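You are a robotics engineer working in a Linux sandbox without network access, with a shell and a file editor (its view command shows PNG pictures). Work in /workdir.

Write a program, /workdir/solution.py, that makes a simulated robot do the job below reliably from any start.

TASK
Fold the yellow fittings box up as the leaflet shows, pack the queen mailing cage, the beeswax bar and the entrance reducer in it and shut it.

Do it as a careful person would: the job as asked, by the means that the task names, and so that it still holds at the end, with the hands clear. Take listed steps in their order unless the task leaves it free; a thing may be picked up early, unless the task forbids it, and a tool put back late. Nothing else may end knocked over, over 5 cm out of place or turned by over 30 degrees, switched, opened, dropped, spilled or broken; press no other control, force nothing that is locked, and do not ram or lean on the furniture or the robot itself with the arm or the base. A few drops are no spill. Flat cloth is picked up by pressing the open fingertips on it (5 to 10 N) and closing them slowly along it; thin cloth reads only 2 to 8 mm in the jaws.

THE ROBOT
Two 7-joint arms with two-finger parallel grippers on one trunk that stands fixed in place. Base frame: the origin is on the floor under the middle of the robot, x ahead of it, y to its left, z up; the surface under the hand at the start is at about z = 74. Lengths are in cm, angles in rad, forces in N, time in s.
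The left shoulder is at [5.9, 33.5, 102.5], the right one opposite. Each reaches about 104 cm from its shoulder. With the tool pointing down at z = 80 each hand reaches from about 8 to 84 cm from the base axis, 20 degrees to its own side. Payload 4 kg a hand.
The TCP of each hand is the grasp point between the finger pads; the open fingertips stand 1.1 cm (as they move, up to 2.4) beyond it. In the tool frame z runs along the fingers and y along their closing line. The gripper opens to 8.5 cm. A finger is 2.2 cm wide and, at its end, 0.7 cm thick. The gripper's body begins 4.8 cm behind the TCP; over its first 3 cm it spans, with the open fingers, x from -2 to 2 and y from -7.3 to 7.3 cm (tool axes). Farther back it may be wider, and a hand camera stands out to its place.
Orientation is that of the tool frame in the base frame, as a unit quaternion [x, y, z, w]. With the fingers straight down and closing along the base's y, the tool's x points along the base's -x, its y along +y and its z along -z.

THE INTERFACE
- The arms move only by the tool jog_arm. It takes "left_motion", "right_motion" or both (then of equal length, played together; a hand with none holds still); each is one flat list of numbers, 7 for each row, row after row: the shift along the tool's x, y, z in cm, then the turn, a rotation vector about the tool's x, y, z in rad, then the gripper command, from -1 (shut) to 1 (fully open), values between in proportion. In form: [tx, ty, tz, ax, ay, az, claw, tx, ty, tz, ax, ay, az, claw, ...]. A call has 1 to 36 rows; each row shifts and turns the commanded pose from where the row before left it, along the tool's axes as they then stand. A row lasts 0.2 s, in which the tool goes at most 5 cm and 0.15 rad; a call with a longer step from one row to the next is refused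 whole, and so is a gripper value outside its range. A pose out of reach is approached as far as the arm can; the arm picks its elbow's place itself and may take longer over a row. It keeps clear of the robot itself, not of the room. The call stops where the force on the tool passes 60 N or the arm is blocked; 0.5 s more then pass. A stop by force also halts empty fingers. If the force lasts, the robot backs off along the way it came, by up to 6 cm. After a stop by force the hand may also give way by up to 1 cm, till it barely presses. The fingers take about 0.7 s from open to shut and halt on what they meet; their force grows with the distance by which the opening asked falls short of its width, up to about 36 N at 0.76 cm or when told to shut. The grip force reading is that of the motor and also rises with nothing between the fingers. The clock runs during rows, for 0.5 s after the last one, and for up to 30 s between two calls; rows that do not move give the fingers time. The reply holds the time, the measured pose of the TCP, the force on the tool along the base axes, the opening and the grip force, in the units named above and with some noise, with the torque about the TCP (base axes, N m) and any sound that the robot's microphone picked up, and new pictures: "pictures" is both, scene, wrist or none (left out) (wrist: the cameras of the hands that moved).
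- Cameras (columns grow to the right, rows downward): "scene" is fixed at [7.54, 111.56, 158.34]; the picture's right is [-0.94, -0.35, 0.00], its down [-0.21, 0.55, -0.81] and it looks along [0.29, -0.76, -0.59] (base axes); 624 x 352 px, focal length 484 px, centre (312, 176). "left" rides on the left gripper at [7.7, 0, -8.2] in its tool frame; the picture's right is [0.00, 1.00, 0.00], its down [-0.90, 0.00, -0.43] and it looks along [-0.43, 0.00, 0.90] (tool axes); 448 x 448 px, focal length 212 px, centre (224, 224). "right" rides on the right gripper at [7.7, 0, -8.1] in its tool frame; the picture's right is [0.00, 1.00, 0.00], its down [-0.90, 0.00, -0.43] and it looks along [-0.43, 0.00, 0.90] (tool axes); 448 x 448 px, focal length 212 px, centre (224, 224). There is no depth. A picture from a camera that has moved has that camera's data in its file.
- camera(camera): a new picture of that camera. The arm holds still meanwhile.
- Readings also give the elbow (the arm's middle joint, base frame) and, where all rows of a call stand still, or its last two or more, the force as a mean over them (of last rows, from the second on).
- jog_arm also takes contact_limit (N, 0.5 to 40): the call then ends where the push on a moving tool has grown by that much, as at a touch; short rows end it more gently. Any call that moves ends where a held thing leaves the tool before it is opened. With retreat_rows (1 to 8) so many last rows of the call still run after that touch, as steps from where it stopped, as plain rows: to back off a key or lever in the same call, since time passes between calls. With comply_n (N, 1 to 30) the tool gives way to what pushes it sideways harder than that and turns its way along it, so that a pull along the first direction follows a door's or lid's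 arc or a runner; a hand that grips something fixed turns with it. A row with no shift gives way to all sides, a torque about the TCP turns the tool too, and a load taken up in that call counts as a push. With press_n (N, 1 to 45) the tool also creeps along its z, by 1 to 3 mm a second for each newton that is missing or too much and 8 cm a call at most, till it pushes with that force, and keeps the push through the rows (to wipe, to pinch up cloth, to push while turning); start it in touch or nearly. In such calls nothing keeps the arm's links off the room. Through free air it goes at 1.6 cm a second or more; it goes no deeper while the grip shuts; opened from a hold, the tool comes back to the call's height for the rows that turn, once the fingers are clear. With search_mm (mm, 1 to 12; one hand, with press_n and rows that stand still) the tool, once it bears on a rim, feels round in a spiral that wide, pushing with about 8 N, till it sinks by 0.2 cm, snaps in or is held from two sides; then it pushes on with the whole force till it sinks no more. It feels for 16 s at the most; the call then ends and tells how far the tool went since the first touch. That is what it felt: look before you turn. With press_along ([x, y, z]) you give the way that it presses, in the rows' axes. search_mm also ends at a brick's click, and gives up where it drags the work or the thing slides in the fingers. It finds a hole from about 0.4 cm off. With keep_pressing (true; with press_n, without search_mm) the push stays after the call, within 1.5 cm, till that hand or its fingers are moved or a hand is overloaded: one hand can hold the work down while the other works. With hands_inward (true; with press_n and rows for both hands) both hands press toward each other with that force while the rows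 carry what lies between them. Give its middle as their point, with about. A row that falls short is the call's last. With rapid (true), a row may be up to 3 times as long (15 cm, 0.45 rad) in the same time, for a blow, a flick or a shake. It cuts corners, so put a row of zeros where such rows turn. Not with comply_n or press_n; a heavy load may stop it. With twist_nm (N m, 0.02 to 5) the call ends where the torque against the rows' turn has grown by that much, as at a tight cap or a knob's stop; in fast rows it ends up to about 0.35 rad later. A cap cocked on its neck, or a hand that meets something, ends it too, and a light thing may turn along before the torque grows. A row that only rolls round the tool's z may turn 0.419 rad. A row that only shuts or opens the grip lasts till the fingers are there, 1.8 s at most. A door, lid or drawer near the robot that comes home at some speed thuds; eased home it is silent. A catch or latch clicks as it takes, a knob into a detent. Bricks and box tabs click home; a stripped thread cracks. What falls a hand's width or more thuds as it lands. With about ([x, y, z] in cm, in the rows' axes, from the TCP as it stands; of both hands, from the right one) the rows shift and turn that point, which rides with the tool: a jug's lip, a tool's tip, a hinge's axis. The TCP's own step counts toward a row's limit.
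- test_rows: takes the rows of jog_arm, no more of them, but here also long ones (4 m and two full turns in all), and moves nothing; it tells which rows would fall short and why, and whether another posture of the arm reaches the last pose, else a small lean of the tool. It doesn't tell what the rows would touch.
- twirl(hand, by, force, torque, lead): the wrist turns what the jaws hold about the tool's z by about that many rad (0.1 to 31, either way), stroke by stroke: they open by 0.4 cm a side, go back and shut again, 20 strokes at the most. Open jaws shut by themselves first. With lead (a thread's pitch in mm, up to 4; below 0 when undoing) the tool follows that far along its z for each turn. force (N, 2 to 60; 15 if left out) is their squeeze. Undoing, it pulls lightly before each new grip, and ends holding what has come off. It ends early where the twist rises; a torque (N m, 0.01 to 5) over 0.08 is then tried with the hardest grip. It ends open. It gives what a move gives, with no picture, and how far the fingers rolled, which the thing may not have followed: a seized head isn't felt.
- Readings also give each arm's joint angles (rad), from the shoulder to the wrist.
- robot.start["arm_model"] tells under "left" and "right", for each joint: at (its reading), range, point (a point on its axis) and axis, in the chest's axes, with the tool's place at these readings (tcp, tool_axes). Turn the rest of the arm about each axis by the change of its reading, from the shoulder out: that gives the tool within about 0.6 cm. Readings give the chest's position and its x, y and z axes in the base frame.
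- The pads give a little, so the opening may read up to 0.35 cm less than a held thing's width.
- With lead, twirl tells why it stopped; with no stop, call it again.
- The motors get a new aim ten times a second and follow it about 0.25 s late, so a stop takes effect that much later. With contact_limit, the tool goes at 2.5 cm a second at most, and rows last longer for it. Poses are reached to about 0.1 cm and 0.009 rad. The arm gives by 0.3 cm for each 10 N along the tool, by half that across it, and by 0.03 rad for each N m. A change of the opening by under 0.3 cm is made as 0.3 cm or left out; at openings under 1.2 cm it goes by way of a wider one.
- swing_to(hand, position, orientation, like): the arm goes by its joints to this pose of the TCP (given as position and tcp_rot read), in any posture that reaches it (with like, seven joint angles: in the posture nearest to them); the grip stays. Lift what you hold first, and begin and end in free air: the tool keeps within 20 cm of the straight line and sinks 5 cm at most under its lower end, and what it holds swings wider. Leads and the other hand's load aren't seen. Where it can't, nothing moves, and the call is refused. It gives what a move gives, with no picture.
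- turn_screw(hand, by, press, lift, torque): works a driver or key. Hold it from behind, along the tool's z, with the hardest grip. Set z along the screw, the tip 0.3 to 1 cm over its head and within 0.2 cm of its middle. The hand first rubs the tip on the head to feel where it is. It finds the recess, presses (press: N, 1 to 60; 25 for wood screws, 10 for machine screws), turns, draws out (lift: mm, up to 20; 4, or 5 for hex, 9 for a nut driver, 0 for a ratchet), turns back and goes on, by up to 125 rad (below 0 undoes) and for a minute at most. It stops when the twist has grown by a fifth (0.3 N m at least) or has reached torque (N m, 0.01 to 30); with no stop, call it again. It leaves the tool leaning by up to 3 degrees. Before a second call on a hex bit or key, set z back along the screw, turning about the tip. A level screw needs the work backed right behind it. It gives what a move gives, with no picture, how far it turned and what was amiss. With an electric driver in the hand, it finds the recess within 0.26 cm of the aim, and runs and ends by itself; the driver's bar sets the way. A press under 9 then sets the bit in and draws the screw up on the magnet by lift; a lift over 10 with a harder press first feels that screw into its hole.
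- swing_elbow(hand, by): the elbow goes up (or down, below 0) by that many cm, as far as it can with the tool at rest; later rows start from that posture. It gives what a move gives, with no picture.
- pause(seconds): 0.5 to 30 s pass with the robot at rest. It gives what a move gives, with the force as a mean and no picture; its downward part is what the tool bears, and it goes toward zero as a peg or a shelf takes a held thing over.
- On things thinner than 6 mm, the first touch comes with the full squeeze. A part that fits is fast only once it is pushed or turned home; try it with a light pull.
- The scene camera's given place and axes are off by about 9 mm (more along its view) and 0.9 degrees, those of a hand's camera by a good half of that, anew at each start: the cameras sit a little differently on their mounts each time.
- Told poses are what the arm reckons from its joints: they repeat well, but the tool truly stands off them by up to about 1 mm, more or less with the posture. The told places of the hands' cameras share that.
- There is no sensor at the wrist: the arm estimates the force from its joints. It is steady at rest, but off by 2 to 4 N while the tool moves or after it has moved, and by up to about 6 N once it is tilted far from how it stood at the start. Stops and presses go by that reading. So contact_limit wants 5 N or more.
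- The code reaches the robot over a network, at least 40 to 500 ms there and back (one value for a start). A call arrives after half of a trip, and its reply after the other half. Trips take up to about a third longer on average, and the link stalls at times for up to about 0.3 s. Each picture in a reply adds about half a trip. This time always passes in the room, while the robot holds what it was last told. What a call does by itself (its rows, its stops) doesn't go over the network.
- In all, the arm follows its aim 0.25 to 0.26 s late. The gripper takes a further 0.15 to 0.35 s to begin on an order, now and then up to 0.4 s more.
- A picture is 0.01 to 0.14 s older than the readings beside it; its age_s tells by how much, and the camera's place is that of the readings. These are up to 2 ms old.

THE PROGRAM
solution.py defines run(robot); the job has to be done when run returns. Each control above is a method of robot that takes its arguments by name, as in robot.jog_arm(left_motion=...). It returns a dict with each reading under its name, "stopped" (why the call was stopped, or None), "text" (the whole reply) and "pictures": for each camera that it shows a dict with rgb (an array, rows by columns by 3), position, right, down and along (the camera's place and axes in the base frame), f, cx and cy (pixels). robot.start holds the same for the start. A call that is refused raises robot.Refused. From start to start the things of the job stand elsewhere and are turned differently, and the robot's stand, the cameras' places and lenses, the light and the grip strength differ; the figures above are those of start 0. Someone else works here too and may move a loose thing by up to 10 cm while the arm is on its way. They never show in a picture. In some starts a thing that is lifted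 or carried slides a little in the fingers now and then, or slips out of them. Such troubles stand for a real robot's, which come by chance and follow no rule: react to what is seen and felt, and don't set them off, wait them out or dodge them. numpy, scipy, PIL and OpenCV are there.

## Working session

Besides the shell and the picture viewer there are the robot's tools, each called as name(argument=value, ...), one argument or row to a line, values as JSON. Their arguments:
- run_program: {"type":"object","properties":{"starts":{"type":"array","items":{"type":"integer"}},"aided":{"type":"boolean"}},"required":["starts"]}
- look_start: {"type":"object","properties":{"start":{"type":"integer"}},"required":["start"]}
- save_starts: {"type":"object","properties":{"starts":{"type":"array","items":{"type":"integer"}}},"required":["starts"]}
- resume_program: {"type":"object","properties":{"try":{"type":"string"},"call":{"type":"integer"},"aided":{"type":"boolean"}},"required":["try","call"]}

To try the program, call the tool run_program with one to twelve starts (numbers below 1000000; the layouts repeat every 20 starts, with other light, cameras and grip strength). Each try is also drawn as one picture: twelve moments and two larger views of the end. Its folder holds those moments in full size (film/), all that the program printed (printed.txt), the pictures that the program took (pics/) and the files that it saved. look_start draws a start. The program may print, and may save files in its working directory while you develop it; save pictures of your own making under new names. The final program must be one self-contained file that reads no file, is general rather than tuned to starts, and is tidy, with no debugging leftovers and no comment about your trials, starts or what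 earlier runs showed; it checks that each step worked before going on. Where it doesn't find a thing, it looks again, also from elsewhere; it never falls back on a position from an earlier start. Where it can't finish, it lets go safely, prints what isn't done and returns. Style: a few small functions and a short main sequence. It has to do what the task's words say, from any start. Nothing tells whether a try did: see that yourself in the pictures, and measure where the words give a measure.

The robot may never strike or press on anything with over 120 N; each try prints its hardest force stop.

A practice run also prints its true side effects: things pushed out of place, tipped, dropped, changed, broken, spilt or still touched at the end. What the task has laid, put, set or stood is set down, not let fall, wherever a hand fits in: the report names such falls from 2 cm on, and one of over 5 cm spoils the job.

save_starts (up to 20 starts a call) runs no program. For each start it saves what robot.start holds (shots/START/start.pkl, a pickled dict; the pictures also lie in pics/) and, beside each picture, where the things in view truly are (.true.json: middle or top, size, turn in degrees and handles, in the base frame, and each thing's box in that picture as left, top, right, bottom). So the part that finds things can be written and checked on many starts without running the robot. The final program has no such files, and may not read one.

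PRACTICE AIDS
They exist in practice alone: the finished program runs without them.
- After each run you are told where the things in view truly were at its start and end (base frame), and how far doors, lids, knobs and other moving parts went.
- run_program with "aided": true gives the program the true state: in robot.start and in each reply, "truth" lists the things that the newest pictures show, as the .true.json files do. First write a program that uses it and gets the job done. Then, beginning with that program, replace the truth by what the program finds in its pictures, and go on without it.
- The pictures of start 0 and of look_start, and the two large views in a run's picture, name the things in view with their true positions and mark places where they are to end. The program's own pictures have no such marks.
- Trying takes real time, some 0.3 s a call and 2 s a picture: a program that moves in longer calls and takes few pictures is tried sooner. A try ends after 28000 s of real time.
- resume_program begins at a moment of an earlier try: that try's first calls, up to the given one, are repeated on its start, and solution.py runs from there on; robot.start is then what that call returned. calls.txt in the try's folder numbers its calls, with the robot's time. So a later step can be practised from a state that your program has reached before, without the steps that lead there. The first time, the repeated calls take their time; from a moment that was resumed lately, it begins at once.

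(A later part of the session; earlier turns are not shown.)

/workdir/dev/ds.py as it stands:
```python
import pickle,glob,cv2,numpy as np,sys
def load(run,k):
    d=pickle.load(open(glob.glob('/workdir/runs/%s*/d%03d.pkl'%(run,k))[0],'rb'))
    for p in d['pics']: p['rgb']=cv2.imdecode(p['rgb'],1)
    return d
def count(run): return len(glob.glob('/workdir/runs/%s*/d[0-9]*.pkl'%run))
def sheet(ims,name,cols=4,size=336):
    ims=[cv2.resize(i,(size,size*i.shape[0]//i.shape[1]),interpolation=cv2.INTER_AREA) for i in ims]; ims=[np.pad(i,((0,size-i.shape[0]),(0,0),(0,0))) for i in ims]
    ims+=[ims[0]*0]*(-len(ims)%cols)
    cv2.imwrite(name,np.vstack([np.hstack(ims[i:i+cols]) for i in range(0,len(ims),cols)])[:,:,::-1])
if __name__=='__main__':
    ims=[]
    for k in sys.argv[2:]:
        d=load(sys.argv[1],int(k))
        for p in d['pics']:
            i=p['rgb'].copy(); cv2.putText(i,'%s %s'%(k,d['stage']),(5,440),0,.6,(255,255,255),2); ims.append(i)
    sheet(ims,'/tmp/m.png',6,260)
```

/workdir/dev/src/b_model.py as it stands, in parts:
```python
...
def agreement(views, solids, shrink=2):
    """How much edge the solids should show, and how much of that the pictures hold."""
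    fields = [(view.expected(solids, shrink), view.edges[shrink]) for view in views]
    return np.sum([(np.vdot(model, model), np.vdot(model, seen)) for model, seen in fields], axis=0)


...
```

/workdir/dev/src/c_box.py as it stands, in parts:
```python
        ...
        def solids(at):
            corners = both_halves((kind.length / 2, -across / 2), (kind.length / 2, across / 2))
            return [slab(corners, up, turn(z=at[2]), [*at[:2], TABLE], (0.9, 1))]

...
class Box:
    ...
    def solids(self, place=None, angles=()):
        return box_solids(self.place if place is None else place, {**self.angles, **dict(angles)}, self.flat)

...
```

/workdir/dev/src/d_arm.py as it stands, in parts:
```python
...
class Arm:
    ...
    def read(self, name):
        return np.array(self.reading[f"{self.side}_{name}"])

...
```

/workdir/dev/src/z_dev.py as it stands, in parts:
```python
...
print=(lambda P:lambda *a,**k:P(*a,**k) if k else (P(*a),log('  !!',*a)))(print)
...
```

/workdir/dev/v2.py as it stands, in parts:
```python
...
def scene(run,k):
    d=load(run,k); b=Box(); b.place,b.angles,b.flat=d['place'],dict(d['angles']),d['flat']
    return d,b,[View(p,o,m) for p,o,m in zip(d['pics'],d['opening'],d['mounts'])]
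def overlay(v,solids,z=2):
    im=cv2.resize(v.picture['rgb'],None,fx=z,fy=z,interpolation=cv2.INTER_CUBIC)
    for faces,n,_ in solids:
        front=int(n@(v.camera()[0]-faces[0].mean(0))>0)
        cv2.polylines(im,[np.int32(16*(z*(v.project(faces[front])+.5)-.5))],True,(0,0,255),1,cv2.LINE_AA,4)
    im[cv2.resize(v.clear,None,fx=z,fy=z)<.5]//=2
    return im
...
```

run_program(
  starts=[2,12,3],
  aided=true,
)

```text
start 2: the program ran to its end; ended at 1327 s after 551 calls; force stops 0; side effects: none; picture: runs/050_start2/film.png
truly, at the start (base frame, cm): yellow fittings box middle [47.1, 25.6, 74.1], turned -9.0 degrees; queen mailing cage middle [42.2, -8.5, 75.0], turned 167.0 degrees; yellow fittings box inside top [47.1, 25.7, 74.3], turned -9.0 degrees; beeswax bar middle [42.8, 0.0, 74.9], turned 92.0 degrees; entrance reducer middle [63.9, -2.1, 74.9], turned -123.0 degrees; yellow fittings box back wall middle [48.7, 35.5, 74.1], turned to -0.0 degrees (shut 90.0, open 0.0); yellow fittings box right back ear middle [59.6, 33.7, 74.1], turned to 0.0 degrees (shut 90.0, open 0.0); yellow fittings box lid middle [50.3, 44.9, 74.1], turned to 0.0 degrees (shut 90.0, open 0.0); yellow fittings box right lid wing middle [60.2, 43.6, 74.1], turned to 0.0 degrees (shut 90.0, open 0.0); yellow fittings box right side middle [58.0, 23.8, 74.1], turned to 0.0 degrees (shut 90.0, open 0.0); yellow fittings box left back ear middle [37.8, 37.2, 74.1], turned to 0.0 degrees (shut 90.0, open 0.0); yellow fittings box left lid wing middle [40.4, 46.8, 74.1], turned to 0.0 degrees (shut 90.0, open 0.0); yellow fittings box left side middle [36.2, 27.3, 74.1], turned to 0.0 degrees (shut 90.0, open 0.0); yellow fittings box lid flap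 middle [51.7, 53.9, 74.1], turned to 0.0 degrees (shut 90.0, open 0.0); yellow fittings box front wall middle [45.5, 15.6, 74.1], turned to -0.0 degrees (shut 90.0, open 0.0); fittings box leaflet middle [80.0, 40.5, 87.3], turned -74.0 degrees
truly, at the end (base frame, cm): yellow fittings box middle [46.0, 23.7, 74.1], turned 6.0 degrees; queen mailing cage middle [42.2, -8.5, 75.0], turned 167.0 degrees; yellow fittings box inside top [46.0, 23.8, 74.3], turned 6.0 degrees; beeswax bar middle [54.8, -11.9, 74.9], turned -180.0 degrees; entrance reducer middle [63.9, -2.1, 74.9], turned -123.0 degrees; yellow fittings box right lid wing middle [52.2, 43.6, 78.5], turned to 89.3 degrees (shut 90.0, open 0.0); yellow fittings box lid middle [44.0, 42.9, 76.6], turned to 5.3 degrees (shut 90.0, open 0.0); yellow fittings box lid flap middle [43.2, 50.6, 80.2], turned to 52.1 degrees (shut 90.0, open 0.0); yellow fittings box left lid wing middle [36.0, 41.9, 78.5], turned to 94.3 degrees (shut 90.0, open 0.0); yellow fittings box right back ear middle [51.2, 31.7, 76.6], turned to 85.9 degrees (shut 90.0, open 0.0); yellow fittings box back wall middle [44.9, 33.6, 74.5], turned to 8.8 degrees (shut 90.0, open 0.0); yellow fittings box left back ear middle [39.2, 30.6, 76.6], turned to 83.4 degrees (shut 90.0, open 0.0); yellow fittings box right side middle [54.6, 24.6, 76.6], turned to 89.4 degrees (shut 90.0, open 0.0); yellow fittings box left side middle [37.4, 22.7, 76.6], turned to 89.4 degrees (shut 90.0, open 0.0); yellow fittings box wall top middle [46.8, 16.3, 79.0], turned to 88.9 degrees (shut 90.0, open 0.0); yellow fittings box inner wall middle [46.7, 16.7, 76.6], turned to 90.2 degrees (shut 90.0, open 0.0)
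truly, parts that move: yellow fittings box back wall turns from 90 (shut) to 0 (open) degrees: -0 at the start, -1.6 to 27.4 on the way, 8.8 at the end; yellow fittings box right back ear turns from 90 (shut) to 0 (open) degrees: 0 at the start, -73.8 to 86.3 on the way, 85.9 at the end; yellow fittings box lid turns from 90 (shut) to 0 (open) degrees: 0 at the start, -0.6 to 9.6 on the way, 5.3 at the end; yellow fittings box right lid wing turns from 90 (shut) to 0 (open) degrees: 0 at the start, 0 to 109.2 on the way, 89.3 at the end; yellow fittings box right side turns from 90 (shut) to 0 (open) degrees: 0 at the start, 0 to 159.8 on the way, 89.4 at the end; yellow fittings box left back ear turns from 90 (shut) to 0 (open) degrees: 0 at the start, -73.2 to 83.9 on the way, 83.4 at the end; yellow fittings box left lid wing turns from 90 (shut) to 0 (open) degrees: 0 at the start, 0 to 110.8 on the way, 94.3 at the end; yellow fittings box left side turns from 90 (shut) to 0 (open) degrees: 0 at the start, 0 to 159.5 on the way, 89.4 at the end
crease: right hand out of reach, approached as far as the arm can: row 6 (row 6: joint 4 at its end (1 is at the shoulder); short by 2.1 cm and 0.0 rad)
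crease: right hand out of reach, approached as far as the arm can: row 3 (row 3: joint 4 at its end (1 is at the shoulder); short by 0.9 cm and 0.0 rad)
crease: right hand out of reach, approached as far as the arm can: row 5 (row 5: joint 4 at its end (1 is at the shoulder); short by 1.1 cm and 0.0 rad)

start 12: the program ran to its end; ended at 1272 s after 598 calls; force stops 1, the hardest at 60 N; side effects: none; picture: runs/050_start12/film.png
truly, at the start (base frame, cm): yellow fittings box middle [37.6, 18.3, 74.1], turned 23.0 degrees; queen mailing cage middle [27.5, -2.7, 75.0], turned -174.0 degrees; yellow fittings box inside top [37.5, 18.5, 74.3], turned 23.0 degrees; beeswax bar middle [44.5, -7.2, 74.9], turned 97.0 degrees; entrance reducer middle [55.9, 1.3, 74.9], turned -113.0 degrees; fittings box leaflet middle [68.3, 35.0, 87.3], turned -74.0 degrees; yellow fittings box right back ear middle [43.9, 31.8, 74.1], turned to 0.0 degrees (shut 90.0, open 0.0); yellow fittings box right lid wing middle [39.2, 40.6, 74.1], turned to 0.0 degrees (shut 90.0, open 0.0); yellow fittings box right side middle [47.8, 22.6, 74.1], turned to 0.0 degrees (shut 90.0, open 0.0); yellow fittings box back wall middle [33.7, 27.6, 74.1], turned to -0.0 degrees (shut 90.0, open 0.0); yellow fittings box lid middle [30.0, 36.4, 74.1], turned to 0.0 degrees (shut 90.0, open 0.0); yellow fittings box inner wall middle [43.6, 4.0, 74.1], turned to 0.0 degrees (shut 90.0, open 0.0); yellow fittings box lid flap middle [26.5, 44.8, 74.1], turned to 0.0 degrees (shut 90.0, open 0.0); yellow fittings box right front ear middle [51.7, 13.1, 74.1], turned to -0.0 degrees (shut 90.0, open 0.0); yellow fittings box wall top middle [42.5, 6.5, 74.1], turned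 to -0.0 degrees (shut 90.0, open 0.0); yellow fittings box front wall middle [41.5, 9.0, 74.1], turned to -0.0 degrees (shut 90.0, open 0.0)
truly, at the end (base frame, cm): yellow fittings box inside top [38.7, 19.5, 74.3], turned 3.0 degrees; yellow fittings box wall top middle [39.1, 12.0, 79.0], turned to 84.3 degrees (shut 90.0, open 0.0); yellow fittings box front wall middle [39.1, 11.7, 76.6], turned to 89.4 degrees (shut 90.0, open 0.0); yellow fittings box inner wall middle [39.1, 12.3, 76.7], turned to 95.2 degrees (shut 90.0, open 0.0); yellow fittings box lid flap middle [39.1, 12.8, 76.5], turned to 84.7 degrees (shut 90.0, open 0.0); yellow fittings box lid middle [38.7, 20.0, 78.7], turned to 94.6 degrees (shut 90.0, open 0.0); yellow fittings box right lid wing middle [46.9, 20.3, 76.8], turned to 88.3 degrees (shut 90.0, open 0.0); yellow fittings box right side middle [47.4, 19.8, 76.6], turned to 89.6 degrees (shut 90.0, open 0.0); yellow fittings box back wall middle [38.3, 27.1, 76.6], turned to 87.5 degrees (shut 90.0, open 0.0); fittings box leaflet middle [68.3, 35.0, 87.3], turned -74.0 degrees; yellow fittings box left lid wing middle [30.4, 19.3, 76.8], turned to 88.3 degrees (shut 90.0, open 0.0); yellow fittings box left side middle [30.1, 18.8, 76.6], turned to 89.6 degrees (shut 90.0, open 0.0)
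truly, parts that move: yellow fittings box right back ear turns from 90 (shut) to 0 (open) degrees: 0 at the start, -74 to 90.1 on the way, 89.4 at the end; yellow fittings box right lid wing turns from 90 (shut) to 0 (open) degrees: 0 at the start, 0 to 108.5 on the way, 88.3 at the end; yellow fittings box right side turns from 90 (shut) to 0 (open) degrees: 0 at the start, 0 to 159.9 on the way, 89.6 at the end; yellow fittings box back wall turns from 90 (shut) to 0 (open) degrees: -0 at the start, -1.9 to 90.5 on the way, 87.5 at the end; yellow fittings box lid turns from 90 (shut) to 0 (open) degrees: 0 at the start, -0.9 to 94.7 on the way, 94.6 at the end; yellow fittings box inner wall turns from 90 (shut) to 0 (open) degrees: 0 at the start, -0.3 to 120.1 on the way, 95.2 at the end; yellow fittings box lid flap turns from 90 (shut) to 0 (open) degrees: 0 at the start, 0 to 98.5 on the way, 84.7 at the end; yellow fittings box right front ear turns from 90 (shut) to 0 (open) degrees: -0 at the start, -74.1 to 105.7 on the way, 89.6 at the end

start 3: the program ran to its end; ended at 432 s after 206 calls; force stops 0; side effects: none; picture: runs/050_start3/film.png
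truly, at the start (base frame, cm): yellow fittings box middle [58.8, 3.2, 74.2], turned 1.0 degrees; queen mailing cage middle [43.7, -24.8, 75.0], turned -91.0 degrees; yellow fittings box inside top [58.8, 3.4, 74.3], turned 1.0 degrees; beeswax bar middle [51.6, -24.8, 74.9], turned 68.0 degrees; entrance reducer middle [63.5, -13.3, 75.2], turned -106.0 degrees; yellow fittings box left back ear middle [47.5, 13.1, 74.2], turned to 0.0 degrees (shut 90.0, open 0.0); yellow fittings box left side middle [47.7, 3.0, 74.2], turned to -0.0 degrees (shut 90.0, open 0.0); yellow fittings box left lid wing middle [48.4, 23.0, 74.1], turned to 0.0 degrees (shut 90.0, open 0.0); yellow fittings box back wall middle [58.6, 13.3, 74.1], turned to -0.0 degrees (shut 90.0, open 0.0); yellow fittings box left front ear middle [47.9, -7.2, 74.2], turned to -0.0 degrees (shut 90.0, open 0.0); yellow fittings box lid middle [58.4, 22.8, 74.1], turned to 0.0 degrees (shut 90.0, open 0.0); yellow fittings box inner wall middle [59.0, -12.3, 74.1], turned to 0.0 degrees (shut 90.0, open 0.0); yellow fittings box front wall middle [58.9, -6.9, 74.2], turned to -0.0 degrees (shut 90.0, open 0.0); yellow fittings box wall top middle [59.0, -9.6, 74.1], turned to 0.0 degrees (shut 90.0, open 0.0); yellow fittings box right back ear middle [69.6, 13.4, 74.2], turned to 0.0 degrees (shut 90.0, open 0.0); yellow fittings box lid flap middle [58.3, 31.9, 74.1], turned to 0.0 degrees (shut 90.0, open 0.0)
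truly, at the end (base frame, cm): yellow fittings box middle [45.4, 20.4, 74.2], turned 1.0 degrees; queen mailing cage middle [43.7, -24.8, 75.0], turned -91.0 degrees; yellow fittings box inside top [45.4, 20.6, 74.3], turned 1.0 degrees; beeswax bar middle [51.6, -24.8, 74.9], turned 68.0 degrees; entrance reducer middle [60.7, -27.9, 74.9], turned 0.0 degrees; yellow fittings box left side middle [34.8, 20.3, 75.7], turned to 38.4 degrees (shut 90.0, open 0.0); yellow fittings box left back ear middle [34.8, 30.3, 75.6], turned to 0.3 degrees (shut 90.0, open 0.0); yellow fittings box left front ear middle [35.0, 10.0, 75.6], turned to -0.0 degrees (shut 90.0, open 0.0); yellow fittings box right side middle [56.5, 20.5, 74.2], turned to 0.3 degrees (shut 90.0, open 0.0); yellow fittings box front wall middle [45.5, 10.3, 74.2], turned to 0.1 degrees (shut 90.0, open 0.0); yellow fittings box back wall middle [45.3, 30.5, 74.2], turned to 0.0 degrees (shut 90.0, open 0.0); yellow fittings box right back ear middle [56.3, 30.5, 74.2], turned to 0.3 degrees (shut 90.0, open 0.0); yellow fittings box right front ear middle [56.6, 10.3, 74.2], turned to -0.0 degrees (shut 90.0, open 0.0); yellow fittings box wall top middle [45.5, 7.6, 74.2], turned to -0.0 degrees (shut 90.0, open 0.0); yellow fittings box inner wall middle [45.6, 4.9, 74.2], turned to 0.0 degrees (shut 90.0, open 0.0); yellow fittings box left lid wing middle [35.1, 40.2, 74.2], turned to 0.6 degrees (shut 90.0, open 0.0)
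truly, parts that move: yellow fittings box left back ear turns from 90 (shut) to 0 (open) degrees: 0 at the start, 0 to 0.3 on the way, 0.3 at the end; yellow fittings box left side turns from 90 (shut) to 0 (open) degrees: -0 at the start, -0 to 74.5 on the way, 38.4 at the end; yellow fittings box left lid wing turns from 90 (shut) to 0 (open) degrees: 0 at the start, 0 to 0.6 on the way, 0.6 at the end; yellow fittings box back wall turns from 90 (shut) to 0 (open) degrees: -0 at the start, -0 to 0.1 on the way, 0 at the end; yellow fittings box left front ear turns from 90 (shut) to 0 (open) degrees: -0 at the start, -0 to -0 on the way, -0 at the end; yellow fittings box lid turns from 90 (shut) to 0 (open) degrees: 0 at the start, -0.1 to 0 on the way, -0 at the end; yellow fittings box inner wall turns from 90 (shut) to 0 (open) degrees: 0 at the start, 0 to 0.1 on the way, 0 at the end; yellow fittings box front wall turns from 90 (shut) to 0 (open) degrees: -0 at the start, -0 to 0.2 on the way, 0.1 at the end
fold_side: right hand out of reach, approached as far as the arm can: row 1 (row 1: the arm would meet the other arm; short by 1.3 cm and 0.0 rad)
letting go: right hand out of reach, approached as far as the arm can: row 7 (row 7: the arm would meet the other arm; short by 1.0 cm and 0.0 rad)
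fold_side: right hand out of reach, approached as far as the arm can: row 1 (row 1: the arm would meet the other arm; short by 1.5 cm and 0.0 rad)
letting go: right hand out of reach, approached as far as the arm can: row 5 (row 5: the arm would meet the other arm; short by 0.9 cm and 0.0 rad)
fold_side: right hand out of reach, approached as far as the arm can: row 1 (row 1: the arm would meet the other arm; short by 1.5 cm and 0.0 rad)
letting go: right hand out of reach, approached as far as the arm can: row 7 (row 7: the arm would meet the other arm; short by 1.0 cm and 0.0 rad)
fold_side: right hand out of reach, approached as far as the arm can: row 1 (row 1: the arm would meet the other arm; short by 1.4 cm and 0.0 rad)
letting go: right hand out of reach, approached as far as the arm can: row 7 (row 7: the arm would meet the other arm; short by 1.0 cm and 0.0 rad)
```

```bash
cd /workdir; dev/ll 3 200
```

```text
#### /workdir/runs/050_start3
   wide search [58.81  3.08  1.32] q 0.93
0 find the blank:
   calib [58.76  3.26  1.04] err [ 0.    0.02 -0.01] [ 0.05 -0.24  0.29 -0.24  0.15  0.18] [0.96, 0.99, 0.98, 0.99]
   calib [58.78  3.22  1.07] err [ 0.02 -0.02  0.02] [ 0.28  0.4  -0.15  0.89 -0.22 -0.04] [0.87, 0.94, 0.92, 0.94]
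2 survey the table:
   work [44. 20.  0.]
27 clear the blank's way: 3:q0.1b0.3 3: 4:b0.2 4:e0.4 5:e0.2 => False
47 clear the blank's way: 6:q0.2b0.3 6: 7:b0.2 7:e0.2 8: 8: 9:q0.3b0.4 9:
57 slide the blank to the: => False
   wide search [48.1  19.29  1.51] q 0.94
  74 look11 [48.1  19.29  1.51] moved [ 4.1  -0.71  1.51] err [ 0.01  0.06 -0.  ] q 0.94
70 slide the blank to the: => False
  90 look13 [44.81 20.46  1.29] moved [0.81 0.46 1.29] err [0.05 0.02 0.24] q 0.97
86 slide the blank to the:
96 fold up the near side: => TROUBLE
  !! fold_side: right hand out of reach, approached as far as the arm can: row 1 (row 1: the arm would meet the other arm; short by 1.3 cm and 0.0 rad)
  !! letting go: right hand out of reach, approached as far as the arm can: row 7 (row 7: the arm would meet the other arm; short by 1.0 cm and 0.0 rad)
125 fold up the near side: => TROUBLE
  !! fold_side: right hand out of reach, approached as far as the arm can: row 1 (row 1: the arm would meet the other arm; short by 1.5 cm and 0.0 rad)
  !! letting go: right hand out of reach, approached as far as the arm can: row 5 (row 5: the arm would meet the other arm; short by 0.9 cm and 0.0 rad)
153 fold up the near side: => TROUBLE
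  !! fold_side: right hand out of reach, approached as far as the arm can: row 1 (row 1: the arm would meet the other arm; short by 1.5 cm and 0.0 rad)
  !! letting go: right hand out of reach, approached as far as the arm can: row 7 (row 7: the arm would meet the other arm; short by 1.0 cm and 0.0 rad)
182 fold up the near side: => TROUBLE
  !! fold_side: right hand out of reach, approached as far as the arm can: row 1 (row 1: the arm would meet the other arm; short by 1.4 cm and 0.0 rad)
  !! letting go: right hand out of reach, approached as far as the arm can: row 7 (row 7: the arm would meet the other arm; short by 1.0 cm and 0.0 rad)
FAILED fold up the near side
t 432 rms [0.02 0.03 0.12]
letting go: right hand out of reach, approached as far as the arm can: row 5 (row 5: the arm would meet the other arm; short by 0.9 cm and 0.0 rad)
fold_side: right hand out of reach, approached as far as the arm can: row 1 (row 1: the arm would meet the other arm; short by 1.5 cm and 0.0 rad)
letting go: right hand out of reach, approached as far as the arm can: row 7 (row 7: the arm would meet the other arm; short by 1.0 cm and 0.0 rad)
fold_side: right hand out of reach, approached as far as the arm can: row 1 (row 1: the arm would meet the other arm; short by 1.4 cm and 0.0 rad)
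letting go: right hand out of reach, approached as far as the arm can: row 7 (row 7: the arm would meet the other arm; short by 1.0 cm and 0.0 rad)
#### /workdir/runs/050_start12
   wide search [37.56 18.18 22.64] q 0.92
0 find the blank:
   calib [37.63 18.25 22.68] err [ 0.03 -0.05  0.05] [-0.03  0.02  0.12 -0.03  0.3   0.21] [0.98, 0.99, 0.96, 0.96]
   calib [37.68 18.34 22.84] err [0.08 0.04 0.2 ] [ 0.2   0.07  0.59 -0.05 -0.05 -0.51] [0.97, 0.94, 0.95, 0.97]
2 survey the table:
   work [38. 20.  0.]
27 clear the blank's way: 3:b0.4 3:e0.8 4:e0.1 => False
47 clear the blank's way: 5:q0.4b0.4 6:q0.4 => False
67 clear the blank's way: 7:q0.1b0.4 8:q0.1b0.1 => False ELBOW -4
87 clear the blank's way: 9:q0.1b0.4 9:e0.2 10:b0.3 10:e0.3 11: 11: 12:q0.2 12: ELBOW -5
96 slide the blank to the: => False ELBOW -5
   wide search [37.76 18.75 21.9 ] q 0.97
  111 look14 [37.76 18.75 21.9 ] moved [-0.24 -1.25 21.9 ] err [0.06 0.05 0.22] q 0.97
107 slide the blank to the: => False
  126 look16 [38.54 21.09  7.78] moved [0.54 1.09 7.78] err [0.08 0.01 0.03] q 0.98
122 slide the blank to the: => False
137 slide the blank to the:
147 fold up the near side: NS=26/26(22 q0.89) NS=85(24 q0.95)
  205 look28 [38.73 19.76  0.03] moved [ 0.03 -0.01 -0.03] err [ 0.15 -0.12  0.03] q 0.74
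183 fold up the far side: FS=28/28(27 q0.74) FS=85/85(29 q0.93)
219 fold in the front ears: NFE=82/82(33 q0.92) FFE=82/82(33 q0.92)
   276 heard: click, click
242 roll the front wall ov: FW=3/10,WT=25/15(36 q0.68) ELBOW -8
285 fold in the back ears: NBE=87(41 q0.72) FBE=87/85(41 q0.72)
311 raise the back wall: BW=28,LID=9/9(43 q0.72)
  335 look44 [38.76 19.49  1.85] moved [ 0.26 -0.15  0.35] err [ 0.32 -0.12  0.54] q 0.68
332 lay the lid back: BW=7/6,LID=2/4(45 q0.68)
  352 look46 [38.44 19.55  2.31] moved [-0.03  0.16  0.09] err [0.06 0.19 0.07] q 0.83
348 crease the flap: FLA=35/34(48 q0.83) FLA=51/50(50 q0.66)
  385 look51 [38.43 19.73  1.8 ] moved [0.04 0.18 0.06] err [0.1  0.19 0.12] q 0.89
381 crease the far wing: FW=26/29(53 q0.69) FW=89/90(55 q0.67)
  418 look56 [38.46 20.24  2.16] moved [0.06 0.26 0.18] err [0.13 0.3  0.49] q 0.79
414 crease the near wing: NW=19/22(58 q0.78) NW=89/90(60 q0.65)
  451 look61 [39.28 20.14  2.32] moved [ 0.27 -0.19  0.19] err [ 0.32 -0.15  0.39] q 0.65
  469 look62 [39.01 20.25  2.28] moved [-0.27  0.11 -0.04] err [0.03 0.19 0.  ] q 0.63
448 stand the lid up: BW=29,LID=8/9(62 q0.65)
   wide search [39.04 20.16  2.39] q 0.54
  480 look65 [39.03 20.16  2.39] moved [ 0.02 -0.03  0.13] err [0.06 0.1  0.03] q 0.54
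469 pack the queen mailing: 63:q0.1b0.4 64:q0.4
   wide search [38.67 20.01  2.02] q 0.53
  498 look68 [38.67 20.01  2.03] moved [-0.37 -0.14 -0.36] err [ 0.06  0.03 -0.03] q 0.53
486 pack the beeswax bar: 66:b0.3 67:b0.2
   wide search [38.97 20.08  2.23] q 0.51
  516 look71 [38.97 20.05  2.23] moved [0.3  0.03 0.2 ] err [0.09 0.06 0.13] q 0.51
504 pack the entrance redu: 69:e0.2 70:e0.2
522 shut the lid: BW=88/88,LID=93/94(74 q0.94) NW=84(74 q0.94) FW=66/88(74 q0.94) => False
  573 look77 [38.82 19.48  3.  ] moved [-0.16 -0.71  1.39] err [0.05 0.06 0.44] q 0.94
548 shut the lid: BW=87/88,LID=94/95(77 q0.94) NW=74(77 q0.94) FW=67/88(77 q0.93) => False ELBOW -9
573 shut the lid: BW=88/88,LID=93/95(80 q0.94) NW=74(80 q0.93) FW=66/88(80 q0.93) => False ELBOW -9
FAILED shut the lid
t 1272 rms [0.09 0.08 0.2 ]
#### /workdir/runs/050_start2
   wide search [47.36 24.83 -9.65] q 0.88
0 find the blank:
   calib [47.15 25.7  -9.2 ] err [0.05 0.12 0.01] [ 0.23 -0.53  0.2   0.15  0.53 -0.43] [0.95, 1.0, 0.98, 0.96]
   calib [47.09 25.42 -9.23] err [-0.01 -0.16 -0.02] [-0.09  0.36 -0.37  0.71  0.52 -0.24] [0.96, 0.95, 0.95, 0.93]
2 survey the table:
   work [44. 20.  0.]
30 clear the blank's way: 3:q0.1b0.2 4:q0.3b0.2 => False
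50 clear the blank's way: 5:q0.1b0.5 5:e0.3 6:q0.2b0.3 6:e0.2 7: 7:e0.2 8:q0.1b0.5 8:
59 slide the blank to the: => False
  81 look11 [43.77 19.75 -0.59] moved [-0.04 -0.28 -0.04] err [-0.02 -0.16  0.13] q 0.93
71 slide the blank to the:
  118 look16 [44.4  19.97 -0.57] moved [ 0.05  0.17 -0.08] err [0.01 0.17 0.15] q 0.87
81 fold up the near side: NS=26/26(14 q0.90) NS=87(16 q0.87)
118 fold up the far side: FS=30/30(19 q0.73) FS=86/87(21 q0.85)
  163 look23 [44.53 20.25 -0.54] moved [0.03 0.09 0.05] err [0.05 0.17 0.16] q 0.79
  168 look24 [44.53 19.88 -0.4 ] moved [ 0.   -0.37  0.14] err [ 0.01 -0.2   0.3 ] q 0.57
154 fold in the front ears: NFE=80/83(25 q0.84) FFE=77/81(25 q0.84)
   wide search [44.55 19.92 -0.62] q 0.53
  186 look27 [44.55 19.93 -0.6 ] moved [ 0.   -0.22  0.05] err [ 0.01 -0.15 -0.07] q 0.53
   wide search [35.13 32.16 14.96] q 0.09
  195 look28 [44.65 20.41 -0.51] moved [0.1  0.49 0.09] err [0.03 0.13 0.19] q 0.09
  224 look29 [45.01 21.05  0.5 ] moved [0.36 0.64 1.02] err [0.05 0.22 0.11] q 0.64
177 roll the front wall ov: FW=33/4,WT=64/12(28 q0.59) => False
   wide search [45.23 17.96  0.89] q 0.27
  227 look30 [44.93 20.98  0.27] moved [-0.09 -0.07 -0.24] err [-0.03  0.14 -0.08] q 0.27
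   wide search [45.22 21.03  0.78] q 0.42
  233 look31 [45.22 21.03  0.76] moved [0.3  0.06 0.5 ] err [0.26 0.19 0.41] q 0.42
   wide search [44.98 25.9   0.79] q 0.22
  242 look32 [45.04 21.03  0.58] moved [-0.19  0.   -0.18] err [-0.    0.19  0.23] q 0.22
  270 look33 [45.2  21.94  1.56] moved [0.16 0.9  0.97] err [ 0.01  0.2  -0.02] q 0.69
224 roll the front wall ov: FW=49/51,WT=74/56(32 q0.60) => False
   wide search [45.25 18.9   1.72] q 0.29
  273 look34 [45.15 22.26  1.47] moved [-0.05  0.32 -0.09] err [-0.03  0.52 -0.11] q 0.29
   wide search [45.22 21.89  1.59] q 0.48
  279 look35 [45.37 21.89  1.78] moved [ 0.22 -0.37  0.31] err [0.19 0.15 0.2 ] q 0.48
   wide search [43.21 25.36 20.57] q 0.05
  288 look36 [45.24 21.89  1.56] moved [-0.13 -0.   -0.22] err [0.04 0.17 0.16] q 0.05
  319 look37 [45.46 22.24  3.37] moved [0.22 0.35 1.8 ] err [0.07 0.18 0.41] q 0.69
270 roll the front wall ov: FW=50/52,WT=74/56(36 q0.59) => False
   wide search [45.65 19.2   3.61] q 0.29
  322 look38 [45.35 22.71  3.34] moved [-0.11  0.47 -0.03] err [-0.05  0.65  0.34] q 0.29
   wide search [45.34 25.18  0.54] q 0.25
  328 look39 [45.66 22.2   3.52] moved [ 0.31 -0.51  0.18] err [0.26 0.16 0.53] q 0.25
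   wide search [45.14 27.07  3.91] q 0.22
  337 look40 [45.46 22.19  3.35] moved [-0.2  -0.01 -0.17] err [0.02 0.17 0.02] q 0.22
   349 heard: click, click
  360 look41 [45.38 22.35  4.15] moved [-0.08  0.16  0.79] err [-0.02  0.17 -0.2 ] q 0.75
319 roll the front wall ov: FW=50/52,WT=72/56(40 q0.62)
  363 look42 [45.55 22.38  4.62] moved [0.17 0.02 0.47] err [0.15 0.18 0.4 ] q 0.74
  369 look43 [45.38 22.43  4.55] moved [-0.17  0.05 -0.06] err [0.02 0.07 0.01] q 0.58
  374 look44 [45.64 22.44  5.13] moved [0.27 0.02 0.57] err [0.34 0.06 0.55] q 0.59
  386 look45 [45.37 22.52  4.6 ] moved [-0.28  0.08 -0.53] err [0.07 0.16 0.2 ] q 0.64
360 fold in the back ears: NBE=86(45 q0.64) FBE=88/86(45 q0.64)
  389 look46 [45.46 22.55  4.85] moved [0.09 0.01 0.25] err [0.16 0.19 0.46] q 0.58
  405 look47 [45.29 22.54  4.82] moved [-0.17 -0.01 -0.03] err [0.   0.03 0.24] q 0.57
386 raise the back wall: BW=27,LID=9/9(47 q0.59)
   wide search [45.42 22.7   5.03] q 0.54
  408 look48 [45.41 22.7   5.01] moved [0.08 0.1  0.33] err [0.14 0.2  0.35] q 0.54
  420 look49 [45.21 22.9   5.45] moved [-0.2   0.2   0.44] err [0.02 0.13 0.12] q 0.58
405 lay the lid back: BW=5/5,LID=6/4(49 q0.58)
  452 look54 [45.22 22.95  5.38] moved [0.01 0.01 0.  ] err [0.03 0.07 0.05] q 0.59
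420 crease the flap: FLA=33/35(52 q0.78) FLA=47/52(54 q0.59)
  497 look61 [45.27 23.17  5.68] moved [-0.07 -0.   -0.31] err [0.05 0.01 0.09] q 0.58
452 crease the far wing: FW=-1/1(57 q0.77) FW=32/33(59 q0.69) FW=89/89(61 q0.58)
497 crease the near wing: NW=28/28(64 q0.67) => TROUBLE
  !! crease: right hand out of reach, approached as far as the arm can: row 6 (row 6: joint 4 at its end (1 is at the shoulder); short by 2.1 cm and 0.0 rad)
  !! crease: right hand out of reach, approached as far as the arm can: row 3 (row 3: joint 4 at its end (1 is at the shoulder); short by 0.9 cm and 0.0 rad)
   wide search [45.98 23.55  6.03] q 0.54
  534 look66 [45.99 23.55  6.03] moved [ 0.01 -0.03  0.15] err [ 0.08 -0.    0.25] q 0.54
  538 look67 [46.06 23.48  6.22] moved [ 0.07 -0.06  0.19] err [ 0.17 -0.09  0.5 ] q 0.57
534 crease the near wing: => TROUBLE
  !! crease: right hand out of reach, approached as far as the arm can: row 5 (row 5: joint 4 at its end (1 is at the shoulder); short by 1.1 cm and 0.0 rad)
FAILED crease the near wing
t 1327 rms [0.09 0.16 0.21]
crease: right hand out of reach, approached as far as the arm can: row 6 (row 6: joint 4 at its end (1 is at the shoulder); short by 2.1 cm and 0.0 rad)
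crease: right hand out of reach, approached as far as the arm can: row 3 (row 3: joint 4 at its end (1 is at the shoulder); short by 0.9 cm and 0.0 rad)
crease: right hand out of reach, approached as far as the arm can: row 5 (row 5: joint 4 at its end (1 is at the shoulder); short by 1.1 cm and 0.0 rad)
```

```bash
cd /workdir; awk '$1>=88 && $1<=124' runs/050_start3/moves.txt | cut -c1-190; echo; awk '$1>=186 && $1<=224' runs/050_start2/moves.txt | cut -c1-90
```

```text
88 travel r tip [-2.02 -1.99 11.04] F [-1.  2. -1.] w 2.92  [27.6, -8.1, 128.6] [0.874, 0.902, -0.187, 1.018, 0.155, 1.23, 0.529]
91 rise l tip [-2.42 21.52 22.12] F [ 0. -1.  1.] w 2.89  [14.0, 37.58, 143.5] [-0.459, 0.225, -0.253, 1.822, 0.058, 1.1, 1.761]
92 travel l tip [ 6.02 21.05 21.9 ] F [-0. -1.  1.] w 8.53  [21.39, 44.41, 139.91] [-0.602, 0.482, -0.614, 1.581, 0.298, 1.173, 3.039]
93 rise r tip [-2.92 -2.44 22.01] F [ 0. -1. -1.] w 2.92  [26.08, -9.3, 130.91] [0.883, 0.833, -0.197, 0.801, 0.145, 1.513, 0.548]
94 travel r tip [  6.05 -13.97  22.08] F [-1. -0.  0.] w 8.53  [33.1, -18.8, 131.41] [0.503, 0.822, -0.538, 0.946, 0.386, 1.461, 2.227]
97 travel r tip [-18.64   0.    13.93] F [-1.  0. -1.] w 3.05  [24.11, -9.19, 132.1] [0.941, 0.798, -0.532, 1.237, 0.4, 1.213, 1.679]
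98 travel l tip [ 5.56  0.07 10.86] F [1. 0. 2.] w 2.97  [26.71, 25.6, 138.38] [0.367, 0.548, 0.14, 1.726, -0.091, 0.873, -0.216]
101 pin l tip [5.55 0.09 1.41] F [0. 0. 1.] w 2.97  [32.19, 24.11, 134.2] [0.346, 0.716, 0.112, 1.805, -0.119, 0.627, -0.194]
102 touch l tip [5.55 0.11 0.33] F [1. 1. 2.] w 2.97 touch [32.89, 23.99, 133.6] [0.342, 0.737, 0.106, 1.812, -0.12, 0.599, -0.19]
103 press l tip [5.56 0.03 0.27] F [-6.  2. 31.] w 3.13  [32.9, 23.89, 133.5] [0.346, 0.74, 0.108, 1.812, -0.12, 0.593, -0.192]
104 travel r tip [-15.61   0.13  11.02] F [-1.  1.  0.] w 3.05  [26.0, -8.51, 130.29] [0.906, 0.857, -0.52, 1.218, 0.421, 1.175, 1.721]
107 pry_up r tip [-15.55  -0.04   0.72] F [-1. -0.  1.] w 3.05  [27.72, -5.49, 125.8] [0.92, 0.99, -0.473, 1.309, 0.485, 0.963, 1.672]
108 touch r tip [-15.55  -0.07   0.03] F [-0. -0.  0.] w 3.05 touch [27.79, -5.4, 125.5] [0.92, 0.998, -0.469, 1.314, 0.489, 0.948, 1.667]
109 pry_up r tip [-14.09   0.06   0.05] F [-13.  -1.   1.] w 3.05  [28.89, -5.61, 124.82] [0.894, 1.019, -0.482, 1.267, 0.482, 0.981, 1.714]
110 pry_up r tip [-11.9    0.07   4.09] F [-13.  -4.   7.] w 3.08  [29.2, -6.89, 126.0] [0.862, 0.986, -0.504, 1.194, 0.463, 1.087, 1.773]
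111 pry_up r tip [-16.05   0.07   5.24] F [ 1.  0. -1.] w 3.05  [26.91, -6.92, 128.09] [0.915, 0.925, -0.503, 1.288, 0.463, 1.047, 1.679]
112 rise r tip [-16.04   0.02  11.02] F [-1.  1. -1.] w 3.05  [26.0, -8.6, 130.31] [0.904, 0.855, -0.534, 1.229, 0.431, 1.171, 1.705]
113 travel r tip [-13.89   0.01  11.  ] F [-1.  1. -1.] w 3.05  [27.02, -8.6, 129.7] [0.88, 0.876, -0.534, 1.185, 0.433, 1.196, 1.747]
114 grip l tip [ 5.98 -0.04  0.01] F [ 1.  1. 16.] w 5.48  [33.3, 23.89, 133.09] [0.34, 0.752, 0.105, 1.81, -0.122, 0.572, -0.187]
115 let_go l tip [5.55 0.05 0.29] F [-0.  1.  3.] w 4.35 touch [32.88, 23.9, 133.48] [0.344, 0.74, 0.106, 1.812, -0.12, 0.593, -0.19]
116 let_go l tip [ 5.52 -0.02  8.34] F [ 0. -0.  1.] w 4.67  [28.21, 25.19, 137.41] [0.361, 0.59, 0.127, 1.758, -0.093, 0.798, -0.215]
117 grip r tip [-13.81   0.01  11.12] F [-2.  1. -1.] w 4.51  [27.0, -8.72, 129.69] [0.88, 0.874, -0.532, 1.185, 0.435, 1.194, 1.747]
118 let_go r tip [-13.82   0.04  15.1 ] F [-1.  0. -1.] w 4.51  [6.39, 1.17, 127.01] [1.583, 0.935, 1.051, 1.168, -0.78, 1.436, 2.512]
119 rise l tip [ 5.48 -0.08 22.  ] F [ 0. -0.  0.] w 4.67  [21.79, 27.42, 141.08] [0.374, 0.408, 0.143, 1.555, -0.056, 1.178, -0.246]
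120 travel l tip [ 5.96 21.02 22.02] F [ 0. -0.  0.] w 8.48  [21.3, 43.81, 140.19] [-0.579, 0.469, -0.576, 1.585, 0.272, 1.168, 3.063]
121 rise r tip [-13.81  -0.01  22.04] F [-1. -1. -1.] w 4.51  [7.09, -0.19, 128.8] [1.564, 0.881, 1.096, 1.031, -0.754, 1.597, 2.464]
122 travel r tip [  6.01 -13.97  21.94] F [-2. -0.  1.] w 8.53  [21.3, -3.2, 128.0] [1.121, 0.906, 1.054, 0.99, -0.752, 1.587, 2.854]

187 pry_up r tip [ -0.05 -19.73   0.83] F [0. 0. 1.] w 3.01  [32.09, -16.9, 131.31] [0.571
188 touch r tip [ -0.02 -19.73   0.05] F [-0.  0. -1.] w 3.01 touch [32.39, -16.71, 130.9]
189 pry_up r tip [  0.11 -18.58   0.07] F [ -1. -17.   4.] w 3.01  [32.3, -15.39, 130.29] 
190 pry_up r tip [ -0.03 -13.29   7.83] F [-2. -1.  0.] w 3.01  [29.89, -15.29, 132.21] [0
191 pry_up r tip [ -0.01 -20.24   9.35] F [-1.  0. -1.] w 3.01  [28.9, -20.09, 135.39] [0.
192 rise r tip [  0.   -20.28  10.96] F [-1. -1. -0.] w 3.01  [28.3, -20.62, 135.99] [0.53
193 travel r tip [  4.47 -19.99  10.63] F [-1.  0.  0.] w 0.00  [33.8, -35.8, 133.89] [-0.
196 roll_front r tip [  4.59 -20.04   2.55] F [-0. -0. -0.] w 0.00  [39.61, -37.18, 127.4]
197 roll_front r tip [  4.66 -18.07   0.96] F [-0. -1.  2.] w 0.00 touch [40.8, -35.81, 12
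198 roll_front r tip [ 4.36 -8.85  6.5 ] F [-1. -1.  4.] w 5.39  [37.79, -27.09, 129.4] [0
199 roll_front r tip [ 4.35 -5.73  4.31] F [-0. -0.  5.] w 5.42  [39.09, -24.71, 127.18] [
200 roll_front r tip [ 4.38 -6.17  3.12] F [ 0. -1.  2.] w 3.25 touch [28.6, -8.2, 127.91]
201 roll_front r tip [ 4.42 -6.51  2.72] F [1. 0. 1.] w 2.62 touch [27.31, -4.3, 124.7] [0
202 roll_front r tip [ 4.45 -7.01  2.67] F [-3.  0. 11.] w 1.78  [27.51, -4.31, 124.59] [0
203 rise l tip [0.07 4.88 0.76] F [-0.  4.  0.] w 2.97 touch [31.7, 48.6, 131.89] [-0.524,
204 rise l tip [-0.09  4.66  9.99] F [-2.  2.  0.] w 2.97  [25.21, 46.41, 137.4] [-0.583, 
205 travel l tip [-4.89 -7.05  6.93] F [-1.  4. -0.] w 0.00  [23.2, 31.11, 140.9] [0.147, 
206 touch l tip [-4.92 -7.03  5.3 ] F [-2.  2.  2.] w 0.00 touch [24.09, 28.89, 140.22] [0
207 grip r tip [ 4.49 -6.98  2.65] F [-1. -0. -1.] w 1.71  [27.39, -4.61, 124.88] [0.939, 
208 press l tip [-4.92 -7.06  5.22] F [-8.  8. 35.] w 0.00  [24.12, 28.62, 140.19] [0.269,
209 grip r tip [ 4.53 -7.    2.67] F [ 1. -0. -1.] w 1.71  [27.49, -4.6, 124.89] [0.939, 1
210 grip r tip [ 4.54 -7.02  2.67] F [ 1. -0. -2.] w 1.71  [27.49, -4.69, 124.99] [0.937, 
211 press l tip [-4.86 -7.14  5.21] F [-8.  7. 35.] w 0.00  [24.1, 28.49, 140.19] [0.271, 
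212 grip r tip [ 4.56 -7.02  2.67] F [ 3. -1. -1.] w 1.71  [27.5, -4.6, 124.91] [0.937, 1.
213 grip r tip [ 4.56 -7.03  2.67] F [ 3. -1. -1.] w 1.71  [27.5, -4.71, 124.9] [0.937, 1.
214 press l tip [-4.84 -7.18  5.21] F [-9.  7. 37.] w 0.00  [24.21, 28.5, 140.21] [0.271, 
215 grip r tip [ 4.58 -7.02  2.67] F [ 3. -1. -2.] w 1.75  [27.5, -4.59, 124.78] [0.939, 1
216 grip r tip [ 4.47 -7.    2.82] F [-1. -0. -0.] w 3.57  [27.39, -4.61, 124.9] [0.941, 1
217 rise l tip [-4.73 -7.21 20.67] F [-2.  3. -1.] w 0.00  [11.9, 37.09, 143.9] [-0.48, 0.
218 rise l tip [-4.76 -7.24 22.01] F [-1.  4. -2.] w 0.00  [10.8, 36.8, 144.1] [-0.525, 0.
219 rise r tip [ 4.48 -6.96 10.95] F [-1. -1. -1.] w 3.57  [26.11, -6.4, 128.09] [0.941, 0
220 travel l tip [ 5.99 21.02 21.98] F [-2.  2. -0.] w 8.50  [21.98, 47.3, 138.72] [-0.696
221 rise r tip [ 4.52 -7.   22.04] F [-1. -0. -1.] w 3.57  [25.61, -8.21, 130.29] [0.92, 0
222 travel r tip [  5.99 -13.95  21.98] F [-2.  0. -0.] w 8.50  [30.81, -17.7, 132.79] [0.
```

```bash
cd /workdir; python3 -c "
exec(open('dev/v2.py').read())
ims=[]
for r,k in (('050_start2',27),('050_start2',28),('050_start2',29),('050_start12',36)):
    d,b,V=scene(r,k); ims+=[overlay(v,b.solids()) for v in V]; print(k,{a:round(x) for a,x in b.angles.items()},[agreement([v],b.solids()) for v in V])
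sheet(ims,'/tmp/m.png',4,400)"
```

```text
27 {'near side': 82, 'near front ear': 80, 'near back ear': -34, 'far side': 82, 'far front ear': 77, 'far back ear': -34} [array([2751.14, 1605.98], dtype=float32), array([2995.15, 1880.12], dtype=float32)]
28 {'near side': 82, 'near front ear': 80, 'near back ear': -34, 'far side': 82, 'far front ear': 77, 'far back ear': -34, 'front wall': 11, 'wall top': 11} [array([3275.35,  572.71], dtype=float32), array([1959.51,  691.56], dtype=float32)]
29 {'near side': 89, 'near front ear': 90, 'near back ear': -34, 'far side': 89, 'far front ear': 90, 'far back ear': -34, 'front wall': 90, 'wall top': 87, 'inner wall': 94} [array([3434.93, 2066.55], dtype=float32), array([2746.78,  800.68], dtype=float32)]
36 {'near side': 82, 'near front ear': 82, 'near back ear': -34, 'far side': 82, 'far front ear': 82, 'far back ear': -34, 'front wall': 11, 'wall top': 11} [array([3310.74, 1555.59], dtype=float32), array([2022.32, 1641.19], dtype=float32)]
```

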